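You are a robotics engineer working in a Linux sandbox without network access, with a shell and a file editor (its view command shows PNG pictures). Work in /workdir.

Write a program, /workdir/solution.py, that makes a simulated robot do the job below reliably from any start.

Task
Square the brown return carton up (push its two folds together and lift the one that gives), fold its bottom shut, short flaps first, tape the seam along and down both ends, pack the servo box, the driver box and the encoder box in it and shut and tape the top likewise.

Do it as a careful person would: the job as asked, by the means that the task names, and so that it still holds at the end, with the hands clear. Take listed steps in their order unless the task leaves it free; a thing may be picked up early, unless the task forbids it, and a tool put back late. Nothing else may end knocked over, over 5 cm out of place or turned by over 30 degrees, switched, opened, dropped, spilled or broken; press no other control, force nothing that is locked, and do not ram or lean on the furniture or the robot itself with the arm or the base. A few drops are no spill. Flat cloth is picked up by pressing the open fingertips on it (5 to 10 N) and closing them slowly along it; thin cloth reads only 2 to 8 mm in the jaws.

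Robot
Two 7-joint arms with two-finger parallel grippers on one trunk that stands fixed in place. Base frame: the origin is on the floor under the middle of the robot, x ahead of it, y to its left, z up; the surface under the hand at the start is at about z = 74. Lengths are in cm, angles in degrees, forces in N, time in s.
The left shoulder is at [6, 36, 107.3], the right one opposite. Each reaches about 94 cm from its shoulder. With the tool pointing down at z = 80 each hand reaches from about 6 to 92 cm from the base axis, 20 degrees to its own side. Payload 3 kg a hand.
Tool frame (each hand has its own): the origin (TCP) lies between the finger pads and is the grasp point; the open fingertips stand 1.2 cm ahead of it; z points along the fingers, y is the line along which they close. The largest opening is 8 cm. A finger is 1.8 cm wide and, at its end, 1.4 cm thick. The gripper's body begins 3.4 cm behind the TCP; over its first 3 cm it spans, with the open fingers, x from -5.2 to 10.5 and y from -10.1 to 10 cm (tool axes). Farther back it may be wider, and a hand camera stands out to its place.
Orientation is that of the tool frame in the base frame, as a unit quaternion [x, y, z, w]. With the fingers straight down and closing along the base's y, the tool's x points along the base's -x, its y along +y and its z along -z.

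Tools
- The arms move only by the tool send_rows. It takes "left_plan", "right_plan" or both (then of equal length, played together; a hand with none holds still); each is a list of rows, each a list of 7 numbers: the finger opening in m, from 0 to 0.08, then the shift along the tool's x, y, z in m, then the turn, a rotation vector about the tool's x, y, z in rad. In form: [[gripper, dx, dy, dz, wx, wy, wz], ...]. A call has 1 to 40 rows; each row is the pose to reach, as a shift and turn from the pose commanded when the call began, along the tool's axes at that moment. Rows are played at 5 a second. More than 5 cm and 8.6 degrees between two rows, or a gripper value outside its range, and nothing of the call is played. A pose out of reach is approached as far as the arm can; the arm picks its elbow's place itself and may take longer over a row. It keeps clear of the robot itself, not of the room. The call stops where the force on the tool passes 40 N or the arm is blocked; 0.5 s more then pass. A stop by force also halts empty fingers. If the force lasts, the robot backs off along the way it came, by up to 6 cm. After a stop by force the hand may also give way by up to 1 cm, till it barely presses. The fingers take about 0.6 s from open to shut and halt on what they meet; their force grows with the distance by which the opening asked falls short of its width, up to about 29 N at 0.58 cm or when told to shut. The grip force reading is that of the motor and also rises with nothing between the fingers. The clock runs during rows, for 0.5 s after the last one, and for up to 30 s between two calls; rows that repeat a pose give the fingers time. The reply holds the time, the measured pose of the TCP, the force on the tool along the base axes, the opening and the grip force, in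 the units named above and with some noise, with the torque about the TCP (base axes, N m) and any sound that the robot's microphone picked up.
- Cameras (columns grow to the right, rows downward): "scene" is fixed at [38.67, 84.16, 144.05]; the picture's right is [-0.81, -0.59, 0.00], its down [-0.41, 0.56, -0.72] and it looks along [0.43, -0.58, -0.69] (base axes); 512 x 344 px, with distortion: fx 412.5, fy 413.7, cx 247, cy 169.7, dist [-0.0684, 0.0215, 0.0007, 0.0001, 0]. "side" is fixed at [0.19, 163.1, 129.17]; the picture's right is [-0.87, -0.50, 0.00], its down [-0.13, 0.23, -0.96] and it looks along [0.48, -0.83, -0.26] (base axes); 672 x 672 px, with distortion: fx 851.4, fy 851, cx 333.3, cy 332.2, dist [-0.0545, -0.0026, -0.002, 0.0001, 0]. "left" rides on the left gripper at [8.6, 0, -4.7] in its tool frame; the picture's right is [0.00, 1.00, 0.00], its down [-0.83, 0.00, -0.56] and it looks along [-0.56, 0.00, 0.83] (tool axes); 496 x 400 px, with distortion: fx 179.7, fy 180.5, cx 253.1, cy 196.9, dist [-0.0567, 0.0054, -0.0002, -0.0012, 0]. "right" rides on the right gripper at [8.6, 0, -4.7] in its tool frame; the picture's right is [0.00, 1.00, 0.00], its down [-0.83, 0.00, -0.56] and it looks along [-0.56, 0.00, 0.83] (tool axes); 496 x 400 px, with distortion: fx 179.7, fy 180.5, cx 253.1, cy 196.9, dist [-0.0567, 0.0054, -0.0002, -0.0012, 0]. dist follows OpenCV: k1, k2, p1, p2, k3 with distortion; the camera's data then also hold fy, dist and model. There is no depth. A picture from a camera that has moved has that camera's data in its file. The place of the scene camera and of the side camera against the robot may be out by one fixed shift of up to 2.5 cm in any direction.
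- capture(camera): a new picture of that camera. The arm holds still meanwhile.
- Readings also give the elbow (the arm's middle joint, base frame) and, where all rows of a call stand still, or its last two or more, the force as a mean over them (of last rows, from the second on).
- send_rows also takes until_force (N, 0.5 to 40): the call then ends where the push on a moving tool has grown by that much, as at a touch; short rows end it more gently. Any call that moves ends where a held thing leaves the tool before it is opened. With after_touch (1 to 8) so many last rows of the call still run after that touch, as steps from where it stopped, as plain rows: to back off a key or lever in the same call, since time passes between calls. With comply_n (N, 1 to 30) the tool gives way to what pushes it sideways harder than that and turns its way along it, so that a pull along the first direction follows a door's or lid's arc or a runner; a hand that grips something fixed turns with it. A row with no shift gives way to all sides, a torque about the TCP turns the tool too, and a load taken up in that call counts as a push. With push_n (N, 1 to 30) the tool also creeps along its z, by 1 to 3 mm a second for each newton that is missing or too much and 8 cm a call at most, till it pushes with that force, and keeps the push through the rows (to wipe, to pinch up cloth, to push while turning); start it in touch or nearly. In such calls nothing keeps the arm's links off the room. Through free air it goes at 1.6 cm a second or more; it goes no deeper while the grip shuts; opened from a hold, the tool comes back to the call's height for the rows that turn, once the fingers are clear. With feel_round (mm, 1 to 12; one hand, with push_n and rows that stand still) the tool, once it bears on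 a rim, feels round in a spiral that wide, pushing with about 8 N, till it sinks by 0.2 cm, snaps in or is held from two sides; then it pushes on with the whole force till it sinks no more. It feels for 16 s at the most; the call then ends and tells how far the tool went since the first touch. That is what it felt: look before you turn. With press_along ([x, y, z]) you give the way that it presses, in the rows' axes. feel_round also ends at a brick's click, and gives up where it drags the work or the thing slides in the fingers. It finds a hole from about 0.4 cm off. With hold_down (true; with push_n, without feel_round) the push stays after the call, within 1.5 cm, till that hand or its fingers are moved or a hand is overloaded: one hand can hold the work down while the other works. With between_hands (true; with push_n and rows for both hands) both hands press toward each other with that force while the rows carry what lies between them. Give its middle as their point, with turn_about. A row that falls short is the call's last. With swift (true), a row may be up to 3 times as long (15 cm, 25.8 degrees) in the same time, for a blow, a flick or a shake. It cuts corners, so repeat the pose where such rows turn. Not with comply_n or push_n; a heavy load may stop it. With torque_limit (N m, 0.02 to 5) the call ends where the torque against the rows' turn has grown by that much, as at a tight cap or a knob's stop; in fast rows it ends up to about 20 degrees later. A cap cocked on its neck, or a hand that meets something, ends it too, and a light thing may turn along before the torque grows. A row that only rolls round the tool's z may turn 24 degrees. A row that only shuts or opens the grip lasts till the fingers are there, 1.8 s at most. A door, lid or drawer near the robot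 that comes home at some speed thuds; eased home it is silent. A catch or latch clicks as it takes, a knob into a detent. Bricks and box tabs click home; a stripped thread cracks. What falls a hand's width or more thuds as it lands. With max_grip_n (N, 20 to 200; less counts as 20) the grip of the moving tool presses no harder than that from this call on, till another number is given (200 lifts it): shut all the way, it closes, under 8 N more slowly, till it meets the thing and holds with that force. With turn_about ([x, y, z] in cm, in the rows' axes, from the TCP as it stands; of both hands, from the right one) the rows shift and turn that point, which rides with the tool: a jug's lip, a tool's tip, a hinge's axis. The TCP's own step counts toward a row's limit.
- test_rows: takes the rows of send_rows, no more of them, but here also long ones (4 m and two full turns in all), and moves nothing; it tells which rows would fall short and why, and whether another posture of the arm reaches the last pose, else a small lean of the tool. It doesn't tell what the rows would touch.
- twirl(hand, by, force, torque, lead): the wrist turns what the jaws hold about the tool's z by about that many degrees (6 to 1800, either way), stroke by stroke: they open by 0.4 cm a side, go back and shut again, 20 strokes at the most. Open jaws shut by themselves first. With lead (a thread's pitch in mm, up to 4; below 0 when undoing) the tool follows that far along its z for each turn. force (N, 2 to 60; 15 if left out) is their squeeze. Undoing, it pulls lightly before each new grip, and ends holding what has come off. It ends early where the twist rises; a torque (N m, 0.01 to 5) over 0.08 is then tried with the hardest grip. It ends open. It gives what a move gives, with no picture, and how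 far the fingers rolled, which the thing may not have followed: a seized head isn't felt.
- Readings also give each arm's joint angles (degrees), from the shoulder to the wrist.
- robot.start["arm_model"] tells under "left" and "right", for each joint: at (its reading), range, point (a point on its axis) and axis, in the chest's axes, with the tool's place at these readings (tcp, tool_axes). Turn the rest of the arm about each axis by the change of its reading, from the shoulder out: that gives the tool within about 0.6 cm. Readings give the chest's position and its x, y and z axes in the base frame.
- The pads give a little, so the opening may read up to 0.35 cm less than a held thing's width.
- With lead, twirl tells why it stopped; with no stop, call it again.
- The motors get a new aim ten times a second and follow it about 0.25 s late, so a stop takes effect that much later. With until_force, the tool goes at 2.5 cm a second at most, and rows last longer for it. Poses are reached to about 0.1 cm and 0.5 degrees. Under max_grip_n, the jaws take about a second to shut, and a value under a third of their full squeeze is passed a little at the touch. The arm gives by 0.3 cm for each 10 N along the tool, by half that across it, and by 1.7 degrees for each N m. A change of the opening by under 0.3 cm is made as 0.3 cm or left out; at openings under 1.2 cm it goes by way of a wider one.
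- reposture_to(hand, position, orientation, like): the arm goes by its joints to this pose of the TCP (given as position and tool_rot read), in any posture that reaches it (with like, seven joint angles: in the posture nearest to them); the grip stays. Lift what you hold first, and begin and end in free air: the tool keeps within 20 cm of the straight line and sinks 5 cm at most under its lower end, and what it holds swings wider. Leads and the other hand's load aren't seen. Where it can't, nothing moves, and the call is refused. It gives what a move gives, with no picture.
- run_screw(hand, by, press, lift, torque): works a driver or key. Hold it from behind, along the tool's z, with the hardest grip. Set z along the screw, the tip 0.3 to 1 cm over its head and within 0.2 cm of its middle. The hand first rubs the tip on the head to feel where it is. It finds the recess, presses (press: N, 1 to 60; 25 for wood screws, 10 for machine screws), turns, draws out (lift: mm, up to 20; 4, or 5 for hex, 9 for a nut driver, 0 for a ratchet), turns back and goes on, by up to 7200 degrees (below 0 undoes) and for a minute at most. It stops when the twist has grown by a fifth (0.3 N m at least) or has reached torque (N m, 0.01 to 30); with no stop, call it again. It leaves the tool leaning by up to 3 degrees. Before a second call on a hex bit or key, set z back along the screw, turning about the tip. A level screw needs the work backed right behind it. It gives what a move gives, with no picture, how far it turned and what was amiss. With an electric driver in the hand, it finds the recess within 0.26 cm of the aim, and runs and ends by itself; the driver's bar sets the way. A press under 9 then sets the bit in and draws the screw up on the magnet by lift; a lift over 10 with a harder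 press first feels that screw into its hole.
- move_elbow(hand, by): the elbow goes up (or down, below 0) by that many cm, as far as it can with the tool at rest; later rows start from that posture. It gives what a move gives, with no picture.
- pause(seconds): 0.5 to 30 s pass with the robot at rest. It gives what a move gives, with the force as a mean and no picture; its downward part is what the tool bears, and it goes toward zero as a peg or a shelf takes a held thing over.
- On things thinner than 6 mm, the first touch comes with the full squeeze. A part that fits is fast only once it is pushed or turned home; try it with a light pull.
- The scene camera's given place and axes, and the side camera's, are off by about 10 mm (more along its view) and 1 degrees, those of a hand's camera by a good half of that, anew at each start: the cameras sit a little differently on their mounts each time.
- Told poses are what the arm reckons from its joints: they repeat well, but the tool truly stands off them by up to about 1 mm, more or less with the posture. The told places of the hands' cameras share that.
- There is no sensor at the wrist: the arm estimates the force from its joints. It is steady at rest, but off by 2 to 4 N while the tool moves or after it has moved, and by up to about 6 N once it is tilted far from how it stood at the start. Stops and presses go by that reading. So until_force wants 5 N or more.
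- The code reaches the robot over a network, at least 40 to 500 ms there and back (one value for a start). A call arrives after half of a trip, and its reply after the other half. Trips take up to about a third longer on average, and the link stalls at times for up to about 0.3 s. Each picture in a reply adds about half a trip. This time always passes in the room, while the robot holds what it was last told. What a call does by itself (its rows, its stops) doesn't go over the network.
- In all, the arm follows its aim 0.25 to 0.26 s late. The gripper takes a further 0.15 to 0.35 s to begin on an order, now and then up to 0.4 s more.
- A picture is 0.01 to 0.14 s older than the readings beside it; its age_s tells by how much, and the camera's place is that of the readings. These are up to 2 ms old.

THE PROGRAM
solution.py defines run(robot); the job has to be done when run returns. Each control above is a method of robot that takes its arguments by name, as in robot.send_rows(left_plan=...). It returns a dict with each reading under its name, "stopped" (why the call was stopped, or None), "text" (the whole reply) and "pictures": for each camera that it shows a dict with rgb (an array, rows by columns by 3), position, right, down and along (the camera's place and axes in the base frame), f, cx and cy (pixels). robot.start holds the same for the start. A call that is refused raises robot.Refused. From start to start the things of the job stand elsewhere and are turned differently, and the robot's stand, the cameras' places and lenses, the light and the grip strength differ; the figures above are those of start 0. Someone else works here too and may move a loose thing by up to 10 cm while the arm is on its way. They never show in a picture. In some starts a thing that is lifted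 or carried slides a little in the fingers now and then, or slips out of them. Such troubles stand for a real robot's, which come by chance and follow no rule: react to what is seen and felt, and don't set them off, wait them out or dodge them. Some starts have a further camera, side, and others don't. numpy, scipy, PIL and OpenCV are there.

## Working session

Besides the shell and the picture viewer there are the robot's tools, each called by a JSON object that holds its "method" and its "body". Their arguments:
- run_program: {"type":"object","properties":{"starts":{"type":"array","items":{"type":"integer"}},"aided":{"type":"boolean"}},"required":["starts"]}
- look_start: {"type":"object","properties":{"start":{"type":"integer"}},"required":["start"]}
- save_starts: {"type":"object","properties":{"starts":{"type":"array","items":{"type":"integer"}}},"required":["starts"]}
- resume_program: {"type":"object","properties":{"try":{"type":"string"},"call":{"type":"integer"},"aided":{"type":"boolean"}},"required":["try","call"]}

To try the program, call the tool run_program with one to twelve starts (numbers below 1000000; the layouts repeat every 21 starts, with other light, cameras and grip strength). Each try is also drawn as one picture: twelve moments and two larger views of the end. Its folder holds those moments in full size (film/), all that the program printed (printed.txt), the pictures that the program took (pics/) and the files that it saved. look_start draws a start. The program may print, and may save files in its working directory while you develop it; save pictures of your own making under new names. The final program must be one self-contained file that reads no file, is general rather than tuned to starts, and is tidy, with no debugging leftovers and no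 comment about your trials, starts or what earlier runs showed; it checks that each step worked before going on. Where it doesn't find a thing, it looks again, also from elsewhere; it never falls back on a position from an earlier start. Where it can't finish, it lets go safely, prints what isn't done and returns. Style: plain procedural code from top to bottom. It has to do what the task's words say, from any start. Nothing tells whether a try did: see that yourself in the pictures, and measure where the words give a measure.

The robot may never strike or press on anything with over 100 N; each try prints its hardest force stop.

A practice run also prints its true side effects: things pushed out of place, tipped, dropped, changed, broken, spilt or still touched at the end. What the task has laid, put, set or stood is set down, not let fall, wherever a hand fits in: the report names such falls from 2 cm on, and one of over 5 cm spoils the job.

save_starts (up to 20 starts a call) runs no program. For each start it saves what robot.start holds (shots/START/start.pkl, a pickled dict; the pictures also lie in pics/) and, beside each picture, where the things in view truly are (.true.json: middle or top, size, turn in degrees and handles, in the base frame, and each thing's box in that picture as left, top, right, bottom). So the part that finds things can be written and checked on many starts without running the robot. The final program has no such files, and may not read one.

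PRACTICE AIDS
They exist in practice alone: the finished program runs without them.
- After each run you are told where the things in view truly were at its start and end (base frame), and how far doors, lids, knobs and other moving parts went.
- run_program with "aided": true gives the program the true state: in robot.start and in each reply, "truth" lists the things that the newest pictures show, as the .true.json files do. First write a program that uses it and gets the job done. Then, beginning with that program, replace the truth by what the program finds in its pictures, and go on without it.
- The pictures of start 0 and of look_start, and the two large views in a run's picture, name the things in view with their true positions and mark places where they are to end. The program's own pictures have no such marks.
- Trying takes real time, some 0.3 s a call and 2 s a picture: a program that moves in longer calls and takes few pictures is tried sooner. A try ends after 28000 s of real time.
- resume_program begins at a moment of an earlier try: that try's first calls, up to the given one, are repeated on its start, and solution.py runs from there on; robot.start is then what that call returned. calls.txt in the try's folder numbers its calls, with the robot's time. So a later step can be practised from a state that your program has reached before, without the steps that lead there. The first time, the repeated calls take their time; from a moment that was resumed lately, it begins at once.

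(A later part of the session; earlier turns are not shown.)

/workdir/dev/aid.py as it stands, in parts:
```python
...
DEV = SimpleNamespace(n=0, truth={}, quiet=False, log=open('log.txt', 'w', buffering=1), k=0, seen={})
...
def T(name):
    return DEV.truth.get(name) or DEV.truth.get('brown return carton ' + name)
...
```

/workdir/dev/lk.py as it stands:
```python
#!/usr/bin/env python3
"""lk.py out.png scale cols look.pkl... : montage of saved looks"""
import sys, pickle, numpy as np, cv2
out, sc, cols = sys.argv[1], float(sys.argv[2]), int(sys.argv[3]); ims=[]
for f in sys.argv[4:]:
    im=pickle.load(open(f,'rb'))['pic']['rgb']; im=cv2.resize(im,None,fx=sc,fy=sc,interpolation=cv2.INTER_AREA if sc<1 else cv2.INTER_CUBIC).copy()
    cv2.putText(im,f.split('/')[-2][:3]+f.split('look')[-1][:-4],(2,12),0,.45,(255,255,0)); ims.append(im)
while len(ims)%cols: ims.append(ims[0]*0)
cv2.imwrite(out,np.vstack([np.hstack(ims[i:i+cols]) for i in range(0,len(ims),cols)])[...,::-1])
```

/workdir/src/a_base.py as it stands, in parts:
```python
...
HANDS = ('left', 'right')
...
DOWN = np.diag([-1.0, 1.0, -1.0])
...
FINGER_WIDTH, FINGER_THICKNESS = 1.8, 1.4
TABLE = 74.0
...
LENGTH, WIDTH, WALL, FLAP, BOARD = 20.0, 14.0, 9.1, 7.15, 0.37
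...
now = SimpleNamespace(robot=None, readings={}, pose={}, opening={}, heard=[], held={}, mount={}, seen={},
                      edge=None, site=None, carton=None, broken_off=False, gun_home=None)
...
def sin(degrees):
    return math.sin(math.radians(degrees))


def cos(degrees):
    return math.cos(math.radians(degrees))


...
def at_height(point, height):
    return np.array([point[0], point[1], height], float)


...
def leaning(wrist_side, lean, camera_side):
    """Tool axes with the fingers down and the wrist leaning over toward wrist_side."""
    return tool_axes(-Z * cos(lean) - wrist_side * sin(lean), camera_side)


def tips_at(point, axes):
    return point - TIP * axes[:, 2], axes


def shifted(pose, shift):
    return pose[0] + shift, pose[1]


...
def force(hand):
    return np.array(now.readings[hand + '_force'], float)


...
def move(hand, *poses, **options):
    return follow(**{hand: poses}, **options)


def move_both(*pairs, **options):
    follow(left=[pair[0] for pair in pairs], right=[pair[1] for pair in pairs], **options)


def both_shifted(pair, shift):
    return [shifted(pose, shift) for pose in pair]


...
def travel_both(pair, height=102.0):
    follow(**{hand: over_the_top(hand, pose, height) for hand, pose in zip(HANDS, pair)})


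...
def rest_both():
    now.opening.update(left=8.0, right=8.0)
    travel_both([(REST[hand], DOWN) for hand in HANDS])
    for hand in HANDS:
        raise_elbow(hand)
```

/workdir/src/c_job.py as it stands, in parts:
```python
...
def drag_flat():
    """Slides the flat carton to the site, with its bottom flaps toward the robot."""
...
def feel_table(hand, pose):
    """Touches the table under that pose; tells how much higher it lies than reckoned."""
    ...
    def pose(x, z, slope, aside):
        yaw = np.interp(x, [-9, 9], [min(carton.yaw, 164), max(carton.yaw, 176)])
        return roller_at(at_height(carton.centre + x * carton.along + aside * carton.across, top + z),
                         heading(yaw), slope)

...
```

{"method": "run_program", "body": {"starts": [7,8,9,10,11,12], "aided": true}}

```text
start 7: the program ran to its end; ended at 255 s after 118 calls; force stops 4, the hardest at 43 N; side effects: pk gun is still touched; picture: runs/063_start7/film.png
truly, at the start (base frame, cm): brown return carton middle [73.1, 33.3, 74.2], turned -113.0 degrees; servo box middle [63.8, 52.3, 76.1], turned 94.0 degrees; brown return carton inside top [69.5, 34.9, 81.3], turned -113.0 degrees; driver box middle [78.9, 62.4, 75.5], turned 155.0 degrees; encoder box middle [80.3, -22.4, 75.7], turned -132.0 degrees; red tape gun middle [72.2, -3.5, 76.9], turned -1.0 degrees; brown return carton right wall middle [66.4, 17.6, 74.4], turned to 2.0 degrees (shut 90.0, open 0.0); brown return carton right bottom flap middle [59.3, 20.7, 74.4], turned to -0.0 degrees (shut 90.0, open 0.0); brown return carton right top flap middle [73.6, 14.6, 74.4], turned to -0.0 degrees (shut 90.0, open 0.0); brown return carton back wall middle [67.6, 20.4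, 75.1], turned to 178.0 degrees (shut 90.0, open 0.0); brown return carton front bottom flap middle [65.7, 36.5, 74.2], turned to 0.0 degrees (shut 90.0, open 0.0); brown return carton left bottom flap middle [67.2, 39.1, 74.8], turned to 0.0 degrees (shut 90.0, open 0.0); brown return carton back bottom flap middle [60.1, 23.6, 75.1], turned to 0.0 degrees (shut 90.0, open 0.0); brown return carton back top flap middle [75.1, 17.2, 75.1], turned to 0.0 degrees (shut 90.0, open 0.0); brown return carton left wall middle [74.3, 36.1, 74.8], turned to 2.0 degrees (shut 90.0, open 0.0)
truly, at the end (base frame, cm): brown return carton middle [63.9, 19.6, 74.2], turned -88.0 degrees; servo box middle [62.1, 58.0, 76.1], turned 180.0 degrees; brown return carton inside top [59.9, 19.5, 81.4], turned -88.0 degrees; driver box middle [78.9, 62.4, 75.5], turned 155.0 degrees; encoder box middle [80.3, -22.4, 75.7], turned -132.0 degrees; brown return carton left wall middle [63.8, 22.6, 74.8], turned to 2.0 degrees (shut 90.0, open 0.0); brown return carton right wall middle [64.4, 2.6, 74.4], turned to 2.0 degrees (shut 90.0, open 0.0); brown return carton left top flap middle [71.5, 22.9, 74.8], turned to 0.3 degrees (shut 90.0, open 0.0); brown return carton left bottom flap middle [56.1, 22.4, 74.8], turned to 0.3 degrees (shut 90.0, open 0.0); brown return carton right top flap middle [72.2, 2.9, 74.4], turned to 0.0 degrees (shut 90.0, open 0.0); brown return carton back wall middle [64.3, 5.6, 75.1], turned to 178.0 degrees (shut 90.0, open 0.0); brown return carton right bottom flap middle [56.7, 2.4, 74.4], turned to 0.1 degrees (shut 90.0, open 0.0); brown return carton front top flap middle [72.0, 19.9, 74.2], turned to -0.0 degrees (shut 90.0, open 0.0); brown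 return carton front bottom flap middle [55.8, 19.4, 74.2], turned to -0.0 degrees (shut 90.0, open 0.0); brown return carton back top flap middle [72.5, 5.9, 75.0], turned to 0.4 degrees (shut 90.0, open 0.0); brown return carton back bottom flap middle [56.2, 5.4, 75.0], turned to 0.3 degrees (shut 90.0, open 0.0)
truly, parts that move: brown return carton right wall turns from 90 (shut) to 0 (open) degrees: 2 at the start, 2 to 2 on the way, 2 at the end; brown return carton right bottom flap turns from 90 (shut) to 0 (open) degrees: -0 at the start, -0 to 0.1 on the way, 0.1 at the end; brown return carton right top flap turns from 90 (shut) to 0 (open) degrees: -0 at the start, -0 to -0 on the way, 0 at the end; brown return carton back wall turns from 90 (shut) to 0 (open) degrees: 178 at the start, 178 to 178 on the way, 178 at the end; brown return carton front bottom flap turns from 90 (shut) to 0 (open) degrees: 0 at the start, 0 to 0 on the way, -0 at the end; brown return carton left bottom flap turns from 90 (shut) to 0 (open) degrees: 0 at the start, 0 to 0.3 on the way, 0.3 at the end; brown return carton back bottom flap turns from 90 (shut) to 0 (open) degrees: 0 at the start, 0 to 0.3 on the way, 0.3 at the end; brown return carton back top flap turns from 90 (shut) to 0 (open) degrees: 0 at the start, 0 to 0.4 on the way, 0.4 at the end
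TROUBLE 5 80 stopped in row 15 (left hand): the force on the tool passed its limit at 40 N (the readings are from after the stop); th
TROUBLE 5 96 stopped in row 16 (left hand): the force on the tool passed its limit at 43 N (the readings are from after the stop); th
TROUBLE 5 108 stopped in row 3 (right hand): the force on the tool passed its limit at 40 N (the readings are from after the stop); th
TROUBLE 5 118 stopped in row 3 (right hand): the force on the tool passed its limit at 43 N (the readings are from after the stop); th

start 8: the program ran to its end; ended at 102 s after 55 calls; force stops 0; side effects: none; picture: runs/063_start8/film.png
truly, at the start (base frame, cm): brown return carton middle [73.6, 28.4, 74.2], turned -85.0 degrees; servo box middle [75.4, 51.1, 76.1], turned -178.0 degrees; brown return carton inside top [69.6, 28.1, 81.3], turned -85.0 degrees; driver box middle [82.7, 69.5, 75.5], turned -10.0 degrees; encoder box middle [69.9, -24.6, 75.7], turned -20.0 degrees; brown return carton right bottom flap middle [67.2, 10.8, 74.4], turned to -0.0 degrees (shut 90.0, open 0.0); brown return carton back bottom flap middle [66.6, 13.8, 75.1], turned to 0.0 degrees (shut 90.0, open 0.0); red tape gun middle [77.8, -3.0, 76.9], turned -13.0 degrees; brown return carton right wall middle [74.9, 11.4, 74.4], turned to 2.0 degrees (shut 90.0, open 0.0); brown return carton back wall middle [74.7, 14.4, 75.1], turned to 178.0 degrees (shut 90.0, open 0.0); brown return carton back top flap middle [82.8, 15.1, 75.1], turned to 0.0 degrees (shut 90.0, open 0.0); brown return carton front bottom flap middle [65.5, 27.7, 74.2], turned to 0.0 degrees (shut 90.0, open 0.0); brown return carton left bottom flap middle [65.6, 30.8, 74.8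], turned to 0.0 degrees (shut 90.0, open 0.0); brown return carton left wall middle [73.4, 31.4, 74.8], turned to 2.0 degrees (shut 90.0, open 0.0); brown return carton front top flap middle [81.7, 29.0, 74.2], turned to 0.0 degrees (shut 90.0, open 0.0)
truly, at the end (base frame, cm): brown return carton middle [73.6, 28.4, 74.2], turned -85.0 degrees; servo box middle [75.4, 51.1, 76.1], turned -178.0 degrees; brown return carton inside top [69.6, 28.1, 81.3], turned -85.0 degrees; driver box middle [82.7, 69.5, 75.5], turned -10.0 degrees; encoder box middle [69.9, -24.6, 75.7], turned -20.0 degrees; red tape gun middle [77.8, -3.0, 76.9], turned -13.0 degrees; brown return carton right wall middle [74.9, 11.4, 74.4], turned to 2.0 degrees (shut 90.0, open 0.0); brown return carton back wall middle [74.7, 14.4, 75.1], turned to 178.0 degrees (shut 90.0, open 0.0); brown return carton right bottom flap middle [67.2, 10.8, 74.4], turned to -0.0 degrees (shut 90.0, open 0.0); brown return carton back top flap middle [82.8, 15.1, 75.1], turned to 0.0 degrees (shut 90.0, open 0.0); brown return carton back bottom flap middle [66.6, 13.8, 75.1], turned to 0.0 degrees (shut 90.0, open 0.0); brown return carton left bottom flap middle [65.6, 30.8, 74.8], turned to 0.0 degrees (shut 90.0, open 0.0); brown return carton front bottom flap middle [65.5, 27.7, 74.2], turned to 0.0 degrees (shut 90.0, open 0.0); brown return carton left wall middle [73.4, 31.4, 74.8], turned to 2.0 degrees (shut 90.0, open 0.0); carton leaflet middle [111.5, 11.8, 87.3], turned -78.0 degrees; brown return carton front top flap middle [81.7, 29.0, 74.2], turned to 0.0 degrees (shut 90.0, open 0.0)
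truly, parts that move: brown return carton right bottom flap turns from 90 (shut) to 0 (open) degrees: -0 at the start, -0 to -0 on the way, -0 at the end; brown return carton back bottom flap turns from 90 (shut) to 0 (open) degrees: 0 at the start, 0 to 0 on the way, 0 at the end; brown return carton right wall turns from 90 (shut) to 0 (open) degrees: 2 at the start, 2 to 2 on the way, 2 at the end; brown return carton back wall turns from 90 (shut) to 0 (open) degrees: 178 at the start, 178 to 178 on the way, 178 at the end; brown return carton back top flap turns from 90 (shut) to 0 (open) degrees: 0 at the start, 0 to 0 on the way, 0 at the end; brown return carton front bottom flap turns from 90 (shut) to 0 (open) degrees: 0 at the start, 0 to 0 on the way, 0 at the end; brown return carton left bottom flap turns from 90 (shut) to 0 (open) degrees: 0 at the start, 0 to 0 on the way, 0 at the end; brown return carton left wall turns from 90 (shut) to 0 (open) degrees: 2 at the start, 2 to 2 on the way, 2 at the end
TROUBLE 4 27 the tape gun has been moved
TROUBLE 4 35 the tape gun has been moved
TROUBLE 4 47 the tape gun has been moved
TROUBLE 4 55 the right hand fell short of its place

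start 9: the program ran to its end; ended at 156 s after 83 calls; force stops 0; side effects: none; picture: runs/063_start9/film.png
truly, at the start (base frame, cm): brown return carton middle [70.8, 41.8, 74.2], turned -88.0 degrees; servo box middle [69.0, 61.0, 76.1], turned -105.0 degrees; brown return carton inside top [66.8, 41.6, 81.3], turned -88.0 degrees; driver box middle [69.5, 71.5, 75.5], turned 174.0 degrees; encoder box middle [67.8, -16.4, 75.7], turned -87.0 degrees; red tape gun middle [72.3, 4.1, 76.9], turned -10.0 degrees; brown return carton right bottom flap middle [63.7, 24.5, 74.4], turned to -0.0 degrees (shut 90.0, open 0.0); brown return carton back bottom flap middle [63.2, 27.5, 75.1], turned to 0.0 degrees (shut 90.0, open 0.0); brown return carton right wall middle [71.4, 24.7, 74.4], turned to 2.0 degrees (shut 90.0, open 0.0); brown return carton back wall middle [71.3, 27.8, 75.1], turned to 178.0 degrees (shut 90.0, open 0.0); brown return carton back top flap middle [79.4, 28.1, 75.1], turned to 0.0 degrees (shut 90.0, open 0.0)
truly, at the end (base frame, cm): brown return carton middle [70.8, 41.8, 74.2], turned -88.0 degrees; servo box middle [69.0, 61.0, 76.1], turned -105.0 degrees; brown return carton inside top [66.8, 41.6, 81.3], turned -88.0 degrees; driver box middle [69.5, 71.5, 75.5], turned 174.0 degrees; encoder box middle [75.7, -21.2, 75.7], turned -86.0 degrees; red tape gun middle [72.3, 4.1, 76.9], turned -10.0 degrees; brown return carton right bottom flap middle [63.7, 24.5, 74.4], turned to -0.0 degrees (shut 90.0, open 0.0); brown return carton right wall middle [71.4, 24.7, 74.4], turned to 2.0 degrees (shut 90.0, open 0.0); brown return carton back bottom flap middle [63.2, 27.5, 75.1], turned to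 0.0 degrees (shut 90.0, open 0.0); brown return carton back wall middle [71.3, 27.8, 75.1], turned to 178.0 degrees (shut 90.0, open 0.0); brown return carton right top flap middle [79.2, 25.1, 74.4], turned to -0.0 degrees (shut 90.0, open 0.0); brown return carton back top flap middle [79.4, 28.1, 75.1], turned to 0.0 degrees (shut 90.0, open 0.0); brown return carton left bottom flap middle [62.9, 44.5, 74.8], turned to 0.0 degrees (shut 90.0, open 0.0); brown return carton front bottom flap middle [62.7, 41.4, 74.2], turned to 0.0 degrees (shut 90.0, open 0.0); brown return carton left wall middle [70.7, 44.8, 74.8], turned to 2.0 degrees (shut 90.0, open 0.0); brown return carton left top flap middle [78.4, 45.1, 74.8], turned to 0.0 degrees (shut 90.0, open 0.0)
truly, parts that move: brown return carton right bottom flap turns from 90 (shut) to 0 (open) degrees: -0 at the start, -0 to -0 on the way, -0 at the end; brown return carton back bottom flap turns from 90 (shut) to 0 (open) degrees: 0 at the start, 0 to 0 on the way, 0 at the end; brown return carton right wall turns from 90 (shut) to 0 (open) degrees: 2 at the start, 2 to 2 on the way, 2 at the end; brown return carton back wall turns from 90 (shut) to 0 (open) degrees: 178 at the start, 178 to 178 on the way, 178 at the end; brown return carton back top flap turns from 90 (shut) to 0 (open) degrees: 0 at the start, 0 to 0 on the way, 0 at the end; brown return carton left bottom flap turns from 90 (shut) to 0 (open) degrees: 0 at the start, 0 to 0 on the way, 0 at the end; brown return carton front bottom flap turns from 90 (shut) to 0 (open) degrees: 0 at the start, 0 to 0 on the way, 0 at the end; brown return carton left wall turns from 90 (shut) to 0 (open) degrees: 2 at the start, 2 to 2 on the way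, 2 at the end
TROUBLE 3 28 the encoder box has been moved
TROUBLE 4 46 the tape gun has been moved
TROUBLE 4 58 the tape gun has been moved
TROUBLE 4 70 the tape gun has been moved
TROUBLE 4 83 the tape gun has been moved

start 10: the program ran to its end; ended at 97 s after 53 calls; force stops 0; side effects: none; picture: runs/063_start10/film.png
truly, at the start (base frame, cm): brown return carton middle [65.0, 32.2, 74.2], turned -67.0 degrees; servo box middle [68.6, 51.1, 76.1], turned -60.0 degrees; brown return carton inside top [61.3, 30.6, 81.3], turned -67.0 degrees; driver box middle [80.0, 57.3, 75.5], turned -145.0 degrees; encoder box middle [81.4, -21.1, 75.7], turned -47.0 degrees; red tape gun middle [78.8, -2.1, 76.9], turned 8.0 degrees; brown return carton right bottom flap middle [64.6, 13.5, 74.4], turned to -0.0 degrees (shut 90.0, open 0.0); brown return carton back bottom flap middle [63.0, 16.1, 75.1], turned to 0.0 degrees (shut 90.0, open 0.0); brown return carton right wall middle [71.7, 16.5, 74.4], turned to 2.0 degrees (shut 90.0, open 0.0); brown return carton left bottom flap middle [56.7, 31.9, 74.8], turned to 0.0 degrees (shut 90.0, open 0.0); brown return carton back wall middle [70.5, 19.3, 75.1], turned to 178.0 degrees (shut 90.0, open 0.0); brown return carton left wall middle [63.8, 34.9, 74.8], turned to 2.0 degrees (shut 90.0, open 0.0); brown return carton front bottom flap middle [57.5, 29.0, 74.2], turned to 0.0 degrees (shut 90.0, open 0.0); brown return carton right top flap middle [78.8, 19.6, 74.4], turned to -0.0 degrees (shut 90.0, open 0.0); brown return carton back top flap middle [78.0, 22.5, 75.1], turned to 0.0 degrees (shut 90.0, open 0.0); brown return carton left top flap middle [70.9, 38.0, 74.8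], turned to 0.0 degrees (shut 90.0, open 0.0)
truly, at the end (base frame, cm): brown return carton middle [65.0, 32.2, 74.2], turned -67.0 degrees; servo box middle [62.2, 58.1, 76.1], turned 0.0 degrees; brown return carton inside top [61.3, 30.6, 81.3], turned -67.0 degrees; driver box middle [80.0, 57.3, 75.5], turned -145.0 degrees; encoder box middle [81.4, -21.1, 75.7], turned -47.0 degrees; red tape gun middle [78.8, -2.1, 76.9], turned 8.0 degrees; brown return carton right wall middle [71.7, 16.5, 74.4], turned to 2.0 degrees (shut 90.0, open 0.0); brown return carton right bottom flap middle [64.6, 13.5, 74.4], turned to -0.0 degrees (shut 90.0, open 0.0); brown return carton right top flap middle [78.8, 19.6, 74.4], turned to -0.0 degrees (shut 90.0, open 0.0); brown return carton back wall middle [70.5, 19.3, 75.1], turned to 178.0 degrees (shut 90.0, open 0.0); brown return carton back bottom flap middle [63.0, 16.1, 75.1], turned to 0.0 degrees (shut 90.0, open 0.0); brown return carton back top flap middle [78.0, 22.5, 75.1], turned to 0.0 degrees (shut 90.0, open 0.0); brown return carton left wall middle [63.8, 34.9, 74.8], turned to 2.0 degrees (shut 90.0, open 0.0); brown return carton left bottom flap middle [56.7, 31.9, 74.8], turned to 0.0 degrees (shut 90.0, open 0.0); brown return carton left top flap middle [70.9, 38.0, 74.8], turned to 0.0 degrees (shut 90.0, open 0.0); brown return carton front bottom flap middle [57.5, 29.0, 74.2], turned to 0.0 degrees (shut 90.0, open 0.0)
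truly, parts that move: brown return carton right bottom flap turns from 90 (shut) to 0 (open) degrees: -0 at the start, -0 to -0 on the way, -0 at the end; brown return carton back bottom flap turns from 90 (shut) to 0 (open) degrees: 0 at the start, 0 to 0 on the way, 0 at the end; brown return carton right wall turns from 90 (shut) to 0 (open) degrees: 2 at the start, 2 to 2 on the way, 2 at the end; brown return carton left bottom flap turns from 90 (shut) to 0 (open) degrees: 0 at the start, 0 to 0 on the way, 0 at the end; brown return carton back wall turns from 90 (shut) to 0 (open) degrees: 178 at the start, 178 to 178 on the way, 178 at the end; brown return carton left wall turns from 90 (shut) to 0 (open) degrees: 2 at the start, 2 to 2 on the way, 2 at the end; brown return carton front bottom flap turns from 90 (shut) to 0 (open) degrees: 0 at the start, 0 to 0 on the way, 0 at the end; brown return carton right top flap turns from 90 (shut) to 0 (open) degrees: -0 at the start, -0 to -0 on the way, -0 at the end
TROUBLE 4 44 the tape gun has been moved
TROUBLE 4 51 the right hand fell short of its place
CRASH 4 Trouble('the right hand fell short of its place')

start 11: the program ran to its end; ended at 360 s after 166 calls; force stops 4, the hardest at 45 N; side effects: pk carton right is still touched; pk carton left is still touched; picture: runs/063_start11/film.png
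truly, at the start (base frame, cm): brown return carton middle [72.3, 36.0, 74.2], turned -90.0 degrees; servo box middle [75.7, 68.7, 76.1], turned -180.0 degrees; brown return carton inside top [68.3, 36.0, 81.3], turned -90.0 degrees; driver box middle [67.7, 57.2, 75.5], turned -73.0 degrees; encoder box middle [64.7, -14.8, 75.7], turned -165.0 degrees; brown return carton right bottom flap middle [64.5, 19.0, 74.4], turned to -0.0 degrees (shut 90.0, open 0.0); brown return carton back bottom flap middle [64.2, 22.0, 75.1], turned to 0.0 degrees (shut 90.0, open 0.0); brown return carton left bottom flap middle [64.5, 39.0, 74.8], turned to 0.0 degrees (shut 90.0, open 0.0); red tape gun middle [75.2, 2.4, 76.9], turned 2.0 degrees; brown return carton front bottom flap middle [64.2, 36.0, 74.2], turned to 0.0 degrees (shut 90.0, open 0.0); brown return carton right wall middle [72.3, 19.0, 74.4], turned to 2.0 degrees (shut 90.0, open 0.0); brown return carton back wall middle [72.3, 22.0, 75.1], turned to 178.0 degrees (shut 90.0, open 0.0); brown return carton left wall middle [72.3, 39.0, 74.8], turned to 2.0 degrees (shut 90.0, open 0.0)
truly, at the end (base frame, cm): brown return carton middle [63.1, 18.9, 76.7], turned -82.0 degrees; servo box middle [75.7, 68.7, 76.1], turned -180.0 degrees; brown return carton inside top [59.0, 20.1, 83.7], turned -82.0 degrees; driver box middle [67.7, 57.2, 75.5], turned -73.0 degrees; encoder box middle [60.3, -18.4, 75.7], turned 180.0 degrees; brown return carton left wall middle [62.7, 22.0, 76.6], turned to 2.0 degrees (shut 90.0, open 0.0); brown return carton right wall middle [65.3, 2.6, 81.0], turned to 2.0 degrees (shut 90.0, open 0.0); brown return carton left bottom flap middle [55.1, 21.0, 76.6], turned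 to -0.6 degrees (shut 90.0, open 0.0); brown return carton right top flap middle [73.0, 3.7, 81.1], turned to 0.9 degrees (shut 90.0, open 0.0); brown return carton left top flap middle [70.4, 23.0, 76.6], turned to -1.1 degrees (shut 90.0, open 0.0); brown return carton back wall middle [64.9, 5.7, 80.9], turned to 178.0 degrees (shut 90.0, open 0.0); brown return carton right bottom flap middle [57.6, 1.6, 81.1], turned to 0.9 degrees (shut 90.0, open 0.0); brown return carton back top flap middle [73.0, 6.8, 81.0], turned to -0.6 degrees (shut 90.0, open 0.0); brown return carton front bottom flap middle [55.1, 17.9, 76.7], turned to 1.0 degrees (shut 90.0, open 0.0); brown return carton front top flap middle [71.2, 20.0, 76.8], turned to 1.1 degrees (shut 90.0, open 0.0); brown return carton back bottom flap middle [56.8, 4.6, 80.9], turned to -0.6 degrees (shut 90.0, open 0.0)
truly, parts that move: brown return carton right bottom flap turns from 90 (shut) to 0 (open) degrees: -0 at the start, -0 to 0.9 on the way, 0.9 at the end; brown return carton back bottom flap turns from 90 (shut) to 0 (open) degrees: 0 at the start, -0.6 to 0.3 on the way, -0.6 at the end; brown return carton left bottom flap turns from 90 (shut) to 0 (open) degrees: 0 at the start, -0.6 to 0.1 on the way, -0.6 at the end; brown return carton front bottom flap turns from 90 (shut) to 0 (open) degrees: 0 at the start, 0 to 1 on the way, 1 at the end; brown return carton right wall turns from 90 (shut) to 0 (open) degrees: 2 at the start, 2 to 2 on the way, 2 at the end; brown return carton back wall turns from 90 (shut) to 0 (open) degrees: 178 at the start, 178 to 178 on the way, 178 at the end; brown return carton left wall turns from 90 (shut) to 0 (open) degrees: 2 at the start, 2 to 2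 on the way, 2 at the end; brown return carton left top flap turns from 90 (shut) to 0 (open) degrees: 0 at the start, -1.1 to 0.1 on the way, -1.1 at the end
TROUBLE 4 44 the tape gun has been moved
TROUBLE 4 56 the tape gun has been moved
TROUBLE 4 68 the tape gun has been moved
TROUBLE 5 116 stopped in row 15 (left hand): the force on the tool passed its limit at 45 N (the readings are from after the stop); th
TROUBLE 5 132 stopped in row 15 (left hand): the force on the tool passed its limit at 43 N (the readings are from after the stop); th
TROUBLE 5 149 stopped in row 15 (left hand): the force on the tool passed its limit at 40 N (the readings are from after the stop); th
TROUBLE 5 166 stopped in row 13 (left hand): the force on the tool passed its limit at 40 N (the readings are from after the stop); th

start 12: the program ran to its end; ended at 94 s after 49 calls; force stops 0; side effects: none; picture: runs/063_start12/film.png
truly, at the start (base frame, cm): brown return carton middle [70.3, 35.0, 74.2], turned -80.0 degrees; servo box middle [67.3, 52.8, 76.1], turned -96.0 degrees; brown return carton inside top [66.4, 34.3, 81.3], turned -80.0 degrees; driver box middle [88.2, 55.9, 75.5], turned 1.0 degrees; encoder box middle [63.0, -19.5, 75.7], turned -36.0 degrees; red tape gun middle [76.9, 0.1, 76.9], turned 12.0 degrees; brown return carton right bottom flap middle [65.5, 16.9, 74.4], turned to -0.0 degrees (shut 90.0, open 0.0); brown return carton back bottom flap middle [64.6, 19.8, 75.1], turned to 0.0 degrees (shut 90.0, open 0.0); brown return carton right wall middle [73.1, 18.2, 74.4], turned to 2.0 degrees (shut 90.0, open 0.0); brown return carton left bottom flap middle [62.1, 36.7, 74.8], turned to 0.0 degrees (shut 90.0,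 open 0.0); brown return carton back wall middle [72.6, 21.2, 75.1], turned to 178.0 degrees (shut 90.0, open 0.0); brown return carton right top flap middle [80.8, 19.5, 74.4], turned to -0.0 degrees (shut 90.0, open 0.0); brown return carton front bottom flap middle [62.2, 33.6, 74.2], turned to 0.0 degrees (shut 90.0, open 0.0); brown return carton back top flap middle [80.6, 22.6, 75.1], turned to 0.0 degrees (shut 90.0, open 0.0); brown return carton left wall middle [69.8, 38.0, 74.8], turned to 2.0 degrees (shut 90.0, open 0.0)
truly, at the end (base frame, cm): brown return carton middle [70.3, 35.0, 74.2], turned -80.0 degrees; servo box middle [72.6, 53.5, 76.1], turned -98.0 degrees; brown return carton inside top [66.4, 34.3, 81.3], turned -80.0 degrees; driver box middle [88.2, 55.9, 75.5], turned 1.0 degrees; encoder box middle [63.0, -19.5, 75.7], turned -36.0 degrees; red tape gun middle [76.9, 0.1, 76.9], turned 12.0 degrees; brown return carton right wall middle [73.1, 18.2, 74.4], turned to 2.0 degrees (shut 90.0, open 0.0); brown return carton right top flap middle [80.8, 19.5, 74.4], turned to -0.0 degrees (shut 90.0, open 0.0); brown return carton back wall middle [72.6, 21.2, 75.1], turned to 178.0 degrees (shut 90.0, open 0.0); brown return carton right bottom flap middle [65.5, 16.9, 74.4], turned to -0.0 degrees (shut 90.0, open 0.0); brown return carton back top flap middle [80.6, 22.6, 75.1], turned to 0.0 degrees (shut 90.0, open 0.0); brown return carton back bottom flap middle [64.6, 19.8, 75.1], turned to 0.0 degrees (shut 90.0, open 0.0); brown return carton left bottom flap middle [62.1, 36.7, 74.8], turned to 0.0 degrees (shut 90.0, open 0.0); brown return carton left wall middle [69.8, 38.0, 74.8], turned to 2.0 degrees (shut 90.0, open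 0.0); brown return carton front bottom flap middle [62.2, 33.6, 74.2], turned to 0.0 degrees (shut 90.0, open 0.0); carton leaflet middle [108.5, 16.5, 87.3], turned -90.0 degrees
truly, parts that move: brown return carton right bottom flap turns from 90 (shut) to 0 (open) degrees: -0 at the start, -0 to -0 on the way, -0 at the end; brown return carton back bottom flap turns from 90 (shut) to 0 (open) degrees: 0 at the start, 0 to 0 on the way, 0 at the end; brown return carton right wall turns from 90 (shut) to 0 (open) degrees: 2 at the start, 2 to 2 on the way, 2 at the end; brown return carton left bottom flap turns from 90 (shut) to 0 (open) degrees: 0 at the start, 0 to 0 on the way, 0 at the end; brown return carton back wall turns from 90 (shut) to 0 (open) degrees: 178 at the start, 178 to 178 on the way, 178 at the end; brown return carton right top flap turns from 90 (shut) to 0 (open) degrees: -0 at the start, -0 to -0 on the way, -0 at the end; brown return carton front bottom flap turns from 90 (shut) to 0 (open) degrees: 0 at the start, 0 to 0 on the way, 0 at the end; brown return carton back top flap turns from 90 (shut) to 0 (open) degrees: 0 at the start, 0 to 0 on the way, 0 at the end
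TROUBLE 1 27 the servo box has been moved
TROUBLE 4 40 the tape gun has been moved
TROUBLE 4 47 the right hand fell short of its place
CRASH 4 Trouble('the right hand fell short of its place')
```

```bash
cd /workdir && grep -h -E "^   pre" runs/063*/log.txt | cut -c1-90; grep -B3 -m1 "fell short" runs/063_start12/log.txt | cut -c1-200; echo; sed -n '/^#### 5/,/TROUBLE/p' runs/063_start7/log.txt | tail -14 | cut -c1-170;  sed -n '/^#### 5/,/TROUBLE/p' runs/063_start11/log.txt | tail -12 | cut -c1-170; python dev/lk.py view/lk.png 1 3 runs/063_start9/look_*pre*[t].pkl
```

```text
   pre servo box [68.74 51.06] -60 s0.91 h0.23 err [ 0.14 -0.04] 0.1
   pre tape gun [83.26  2.52] -130 s0.79 h0.15 err [4.46 4.62] 42.3
   pre encoder box [ 64.73 -14.69] -165 s0.76 h0.19 err [0.03 0.11] 0.3
   pre tape gun [80.94  0.14] 107 s0.72 h0.24 err [ 5.74 -2.26] -74.5
   pre tape gun [81.03  0.2 ] 109 s0.73 h0.23 err [ 5.83 -2.2 ] -73.0
   pre tape gun [81.14  0.31] 111 s0.70 h0.24 err [ 5.94 -2.09] -70.8
   pre tape gun [75.26  2.55] -0 s0.61 h0.20 err [0.06 0.15] -2.0
   pre servo box [72.32 53.72] -100 s0.63 h0.32 err [-0.28  0.22] -2.4
   pre tape gun [82.81  4.43] -147 s0.91 h0.18 err [5.91 4.33] 21.4
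   pre servo box [63.8  52.28] 94 s0.91 h0.27 err [-0.   -0.02] -0.3
   pre tape gun [72.03 -3.63] -1 s0.86 h0.16 err [-0.17 -0.13] 0.2
   pre tape gun [79.27 -3.28] -13 s0.65 h0.25 err [ 1.47 -0.28] -0.5
   pre tape gun [83.66 -5.86] 114 s0.66 h0.23 err [ 5.86 -2.86] -53.3
   pre tape gun [79.13 -3.21] -13 s0.68 h0.25 err [ 1.33 -0.21] -0.4
   pre encoder box None None
   pre tape gun [77.36  0.65] 92 s0.80 h0.24 err [ 5.06 -3.45] -78.2
   pre tape gun [77.32  0.69] 92 s0.81 h0.24 err [ 5.02 -3.41] -78.2
   pre tape gun [78.08  1.02] 105 s0.74 h0.24 err [ 5.78 -3.08] -65.3
   pre tape gun [78.16  1.09] 107 s0.75 h0.24 err [ 5.86 -3.01] -63.1
47 pick_up:745 R77.7,2.4,95.6 F0,-2,-2 o5.00 |   
   >> right hand out of reach, approached as far as the arm can: row 6 (row 6: the arm is stretched; short by 0.5 cm and 5.0 degrees)
   limit? right [26.4, 69.3, 7.6, 25.7, -8.0, 82.2, -27.7]
TROUBLE the right hand fell short of its place

68 look_down:601 L59.9,19.0,96.2 F-1,1,-0 |   
   found flat carton [63.57 18.55] -90 s0.79 err [0.17 0.05] 0.3
70 rest_both:231 L57.9,46.0,105.9 F-0,-0,0 |   
71 push_folds:980 L63.5,38.4,80.5 F-0,0,-1 o4.00 R63.8,-1.3,80.5 F-1,-0,-0 o4.00 |   
72 feel_table:957 L63.6,38.4,75.8 F-1,0,-0 o4.00 |   
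73 feel_table:958 L63.6,38.4,75.3 F-0,-0,0 o4.00 |   stopped in row 12 (left hand): the force on the tool changed by as much as was asked; the commanded pose now lies on 
74 feel_table:960 L63.4,38.3,75.5 F-0,1,-2 o4.00 |   
75 feel_table:957 R63.8,-1.3,75.7 F-2,0,1 o4.00 |   
76 feel_table:958 R63.9,-1.3,75.4 F-2,1,1 o4.00 |   stopped in row 9 (right hand): the force on the tool changed by as much as was asked; the commanded pose now lies on t
77 feel_table:960 R63.6,-1.3,75.7 F-1,-0,-1 o4.00 |   
78 push_folds:983 L63.4,37.8,75.5 F-1,0,-2 o4.00 R63.6,-0.6,75.6 F0,-1,0 o4.00 |   
79 push_folds:985 L63.4,36.4,75.5 F-1,13,-2 o4.00 R63.8,0.6,76.8 F-1,-14,-0 o4.00 | C63.5,25.4,74.6_y-90_t2  
80 sweep:973 L63.5,34.0,75.4 F-2,1,-1 o4.00 R64.2,-0.4,85.2 F-1,1,-0 o4.00 | C63.6,22.6,74.2_y-89_t0  stopped in row 15 (left hand): the force on the tool passed its limi
TROUBLE stopped in row 15 (left hand): the force on the tool passed its limit at 40 N (the readings are from after the stop); the commanded pose is now the measured one
106 rest_both:231 L58.1,46.0,106.1 F-0,-0,-0 |   
107 push_folds:980 L63.5,37.9,80.5 F0,-0,1 o4.02 R63.5,-1.7,80.6 F-1,-1,2 o4.02 |   
108 feel_table:957 L63.5,37.9,75.8 F0,1,1 o4.02 |   
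109 feel_table:958 L63.5,37.9,75.4 F0,0,1 o4.02 |   stopped in row 11 (left hand): the force on the tool changed by as much as was asked; the commanded pose now lies on t
110 feel_table:960 L63.5,38.0,75.6 F1,0,1 o4.02 |   
111 feel_table:957 R63.5,-1.7,75.8 F0,-0,2 o4.02 |   
112 feel_table:958 R63.5,-1.8,75.3 F1,-0,1 o4.02 |   stopped in row 12 (right hand): the force on the tool changed by as much as was asked; the commanded pose now lies on
113 feel_table:960 R63.4,-1.6,75.6 F1,0,0 o4.02 |   
114 push_folds:983 L63.4,37.4,75.5 F0,0,1 o4.02 R63.4,-1.0,75.5 F1,-0,-0 o4.02 |   
115 push_folds:985 L63.5,36.0,75.5 F0,13,-0 o4.02 R63.5,0.2,76.7 F-1,-14,-0 o4.02 | C63.4,25.0,74.5_y-90_t2  
116 sweep:973 L63.5,33.3,75.5 F1,0,0 o4.02 R64.0,-1.0,85.4 F0,0,1 o4.02 | C63.6,22.0,74.2_y-89_t0  stopped in row 15 (left hand): the force on the tool passed its limit a
TROUBLE stopped in row 15 (left hand): the force on the tool passed its limit at 45 N (the readings are from after the stop); the commanded pose is now the measured one
```

View /workdir/view/lk.png

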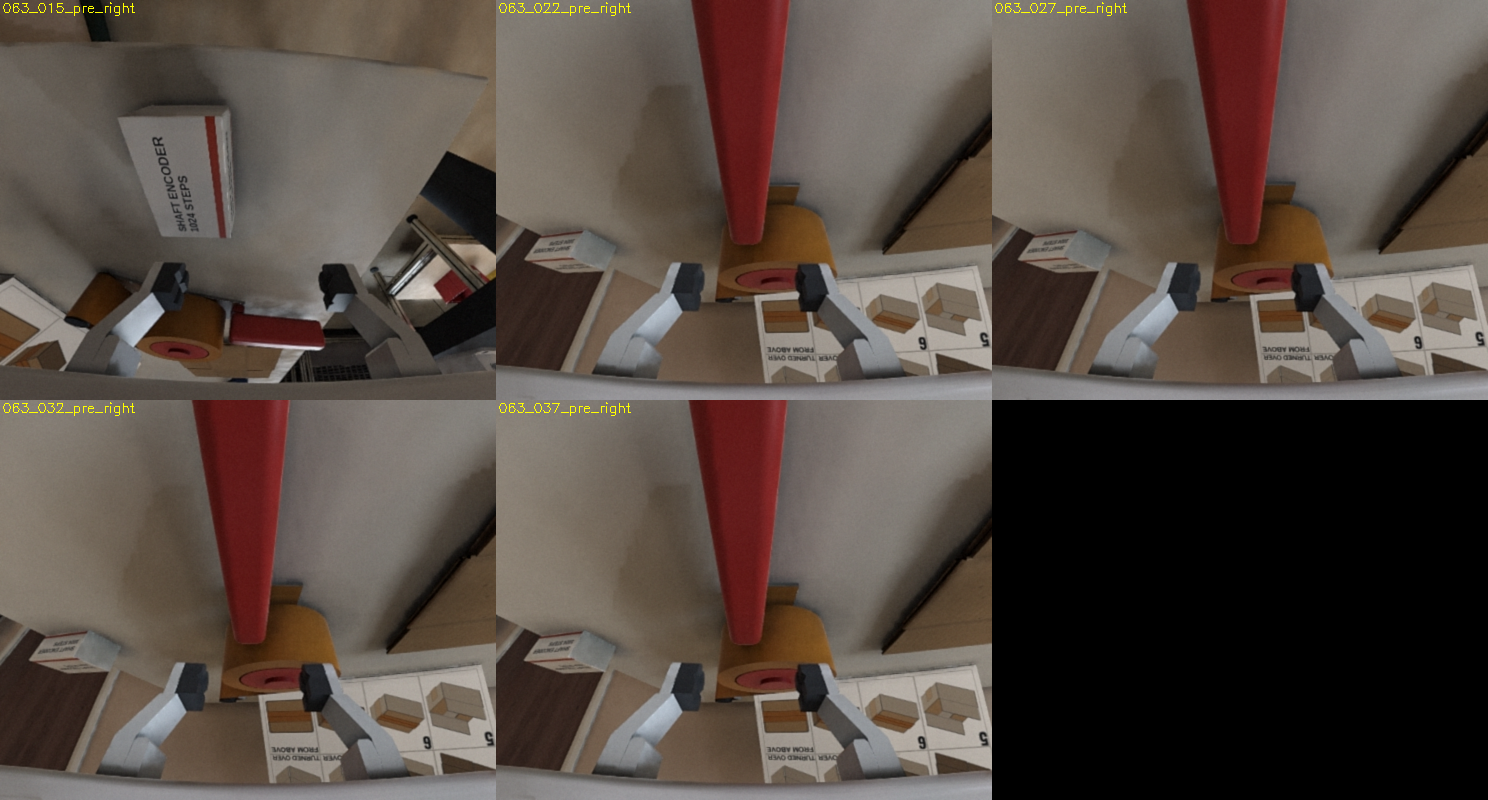

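```bash
cd /workdir && grep -h -A1 -E "push_folds:[0-9]+ .*F-?[0-9]+,1[0-9]," runs/061_start5/log.txt | cut -c1-150 | head -4; grep -h -E "^[0-9]+ square_up.*F-?[0-9]+,[12]?[0-9],.*lw=" runs/058_start{0,1,3}/log.txt | cut -c1-150 | head -6
cat > dev/x1.py <<'E'
def experiment():
    flat = drag_flat(); e = flat.along; centre = flat.centre
    corner = at_height(centre, TABLE + BOARD) + e * (LENGTH - WIDTH) / 2
    def hands(angle, gap, a, c, rl, errors):
        to_right = WIDTH * (e * cos(angle) + Z * sin(angle))
        la, ra = leaning(-e, 8, -e), leaning(e, rl, -e)
        left = corner - LENGTH * e + FINGER_WIDTH / 2 * la[:, 0] - gap * e + (errors[0] - a) * Z
        right = corner + to_right - FINGER_WIDTH / 2 * ra[:, 0] + gap * e + (errors[1] + c) * Z
        return tips_at(left, la), tips_at(right, ra)
    rest_both(); now.opening.update(left=4.0, right=4.0)
    h0 = hands(2, 1.8, 0, 0, 15, [0, 0])
    travel_both(both_shifted(h0, 5 * Z), TABLE + 16)
    errors = [feel_table(hand, pose) for hand, pose in zip(HANDS, h0)]
    print('errors', np.round(errors, 2)); DEV.quiet = True
    for a, c in TRIALS:
        H = lambda angle, gap: hands(angle, gap, a, c, 15, errors)
        move_both(H(2, 1.0), step=0.5); free = force('right') - force('left'); out = []
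        move_both(H(2, -0.3), H(7, -0.3), step=0.2)
        for gap in (-0.3, -0.5, -0.7, -0.9, -1.1, -1.3):
            move_both(H(7, gap), step=0.2)
            w = T('left wall')['now']; out.append('%.0fN:%.0f' % ((force('right') - force('left') - free) @ e / 2, w))
            if w > 5: break
        move_both(H(2, -0.3), H(2, 1.5), step=0.3)
        print(a, c, ' '.join(out), 'rest', T('left wall')['now'])
        if T('left wall')['now'] > 2.2:
            move('left', shifted(now.pose['left'], 5 * Z))
            p = tips_at(at_height(corner - 6 * e, TABLE + 1.15), DOWN)
            move('left', shifted(p, 4 * Z), p, shifted(p, 4 * Z), shifted(H(2, 1.5)[0], 4 * Z), H(2, 1.5)[0], step=1.5)
TRIALS = [(0.05, -0.2), (0.05, 0.25), (-0.15, 0.05), (0.05, 0.05), (0.15, 0.15), (-0.1, -0.1), (0.05, 0.05)]
E
dev/gx 5 063_start7 dev/x1.py
```

```text
78 push_folds:960 L63.1,35.9,75.5 F-0,12,0 o4.00 R63.8,0.2,76.8 F1,-14,-0 o4.00 | lw=10  
79 sweep:948 L63.2,29.1,75.8 F-1,2,0 o4.00 q-18,39,21 R63.6,3.2,88.2 F1,-1,-1 o4.01 | lw=78  
--
91 push_folds:960 L63.0,33.4,75.4 F0,12,1 o4.01 R63.1,-0.8,82.5 F1,-12,4 o4.01 | C62.8,22.2,74.2_y-89_t0 lw=35  
104 square_up:958 L68.3,36.1,75.5 F2,15,-1 o4.00 R68.3,0.1,76.7 F-1,-16,-0 o4.00 | C68.0,25.1,74.2_y-90_t0 lw=6  
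109 square_up:968 L68.3,31.6,76.4 F1,1,0 o4.00 q-30,48,31 R68.2,-0.2,92.2 F-1,-1,-2 o4.00 | C68.0,17.0,74.2_y-90_t0 lw=80  
84 square_up:958 L68.3,35.9,75.4 F-0,12,-0 o4.01 R69.6,-0.0,76.8 F-0,-12,0 o4.01 | C68.4,25.0,74.2_y-88_t0 lw=6  
77 square_up:958 L64.1,36.0,75.5 F-1,14,1 o4.00 R63.8,0.2,76.7 F-1,-14,0 o4.00 | C63.7,25.1,74.2_y-91_t0 lw=6  
82 square_up:968 L64.0,31.7,76.5 F-1,-0,0 o4.00 R63.6,-0.2,92.3 F-0,1,0 o4.00 | C63.6,17.1,74.2_y-91_t0 lw=80  
resume at call 57
```

{"method": "resume_program", "body": {"try": "063_start7", "call": 57, "aided": true}}

```text
start 7: the program ran to its end; ended at 231 s after 74 calls; force stops 0; side effects: pk carton back is still touched; picture: runs/064_start7/film.png
truly, at the start (base frame, cm): brown return carton middle [73.1, 33.3, 74.2], turned -113.0 degrees; servo box middle [63.8, 52.3, 76.1], turned 94.0 degrees; brown return carton inside top [69.5, 34.9, 81.3], turned -113.0 degrees; driver box middle [78.9, 62.4, 75.5], turned 155.0 degrees; encoder box middle [80.3, -22.4, 75.7], turned -132.0 degrees; red tape gun middle [72.2, -3.5, 76.9], turned -1.0 degrees; brown return carton right wall middle [66.4, 17.6, 74.4], turned to 2.0 degrees (shut 90.0, open 0.0); brown return carton right bottom flap middle [59.3, 20.7, 74.4], turned to -0.0 degrees (shut 90.0, open 0.0); brown return carton right top flap middle [73.6, 14.6, 74.4], turned to -0.0 degrees (shut 90.0, open 0.0); brown return carton back wall middle [67.6, 20.4, 75.1], turned to 178.0 degrees (shut 90.0, open 0.0); brown return carton front bottom flap middle [65.7, 36.5, 74.2], turned to 0.0 degrees (shut 90.0, open 0.0); brown return carton left bottom flap middle [67.2, 39.1, 74.8], turned to 0.0 degrees (shut 90.0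, open 0.0); brown return carton back bottom flap middle [60.1, 23.6, 75.1], turned to 0.0 degrees (shut 90.0, open 0.0); brown return carton back top flap middle [75.1, 17.2, 75.1], turned to 0.0 degrees (shut 90.0, open 0.0); brown return carton left wall middle [74.3, 36.1, 74.8], turned to 2.0 degrees (shut 90.0, open 0.0)
truly, at the end (base frame, cm): servo box middle [62.1, 58.0, 76.1], turned 180.0 degrees; brown return carton inside top [59.6, 21.0, 81.7], turned -91.0 degrees; driver box middle [78.9, 62.4, 75.5], turned 155.0 degrees; encoder box middle [80.3, -22.4, 75.7], turned -132.0 degrees; brown return carton right wall middle [63.4, 4.2, 74.2], turned to 2.0 degrees (shut 90.0, open 0.0); brown return carton back wall middle [63.4, 7.2, 74.9], turned to 178.0 degrees (shut 90.0, open 0.0); brown return carton right top flap middle [71.1, 4.1, 74.2], turned to 0.0 degrees (shut 90.0, open 0.0); brown return carton right bottom flap middle [55.6, 4.3, 74.2], turned to 0.0 degrees (shut 90.0, open 0.0); brown return carton back top flap middle [71.5, 7.1, 74.9], turned to 0.0 degrees (shut 90.0, open 0.0); brown return carton back bottom flap middle [55.3, 7.2, 74.9], turned to 0.0 degrees (shut 90.0, open 0.0); brown return carton left wall middle [63.6, 24.2, 75.3], turned to 2.0 degrees (shut 90.0, open 0.0); brown return carton left bottom flap middle [55.8, 24.2, 75.3], turned to 0.0 degrees (shut 90.0, open 0.0); brown return carton left top flap middle [71.3, 24.1, 75.3], turned to 0.0 degrees (shut 90.0, open 0.0); brown return carton front bottom flap middle [55.4, 21.3, 74.5], turned to 0.0 degrees (shut 90.0, open 0.0); brown return carton front top flap middle [71.7, 21.1, 74.5], turned to 0.0 degrees (shut 90.0, open 0.0); red tape gun middle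 [80.3, -7.6, 76.9], turned 0.0 degrees
truly, parts that move: brown return carton right wall turns from 90 (shut) to 0 (open) degrees: 2 at the start, 2 to 6.9 on the way, 2 at the end; brown return carton right bottom flap turns from 90 (shut) to 0 (open) degrees: -0 at the start, -0 to -0 on the way, 0 at the end; brown return carton right top flap turns from 90 (shut) to 0 (open) degrees: -0 at the start, -0 to -0 on the way, 0 at the end; brown return carton back wall turns from 90 (shut) to 0 (open) degrees: 178 at the start, 173.1 to 178 on the way, 178 at the end; brown return carton front bottom flap turns from 90 (shut) to 0 (open) degrees: 0 at the start, 0 to 0 on the way, 0 at the end; brown return carton left bottom flap turns from 90 (shut) to 0 (open) degrees: 0 at the start, 0 to 0 on the way, 0 at the end; brown return carton back bottom flap turns from 90 (shut) to 0 (open) degrees: 0 at the start, 0 to 0 on the way, 0 at the end; brown return carton back top flap turns from 90 (shut) to 0 (open) degrees: 0 at the start, 0 to 0 on the way, 0 at the end
errors [0.03 0.11]
0.05 -0.2 4N:2 7N:3 10N:6 rest 2.0
0.05 0.25 -1N:2 -0N:2 -1N:2 -1N:2 -1N:2 -0N:2 rest 2.0
-0.15 0.05 4N:2 7N:2 10N:6 rest 2.0
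0.05 0.05 5N:2 8N:3 11N:7 rest 2.0
0.15 0.15 -2N:2 -1N:2 -1N:2 -1N:2 -1N:2 -0N:2 rest 2.0
-0.1 -0.1 -1N:2 -1N:2 -0N:2 -1N:2 -0N:2 -0N:2 rest 2.0
0.05 0.05 -1N:2 0N:2 0N:2 0N:2 0N:2 0N:2 rest 2.0
```

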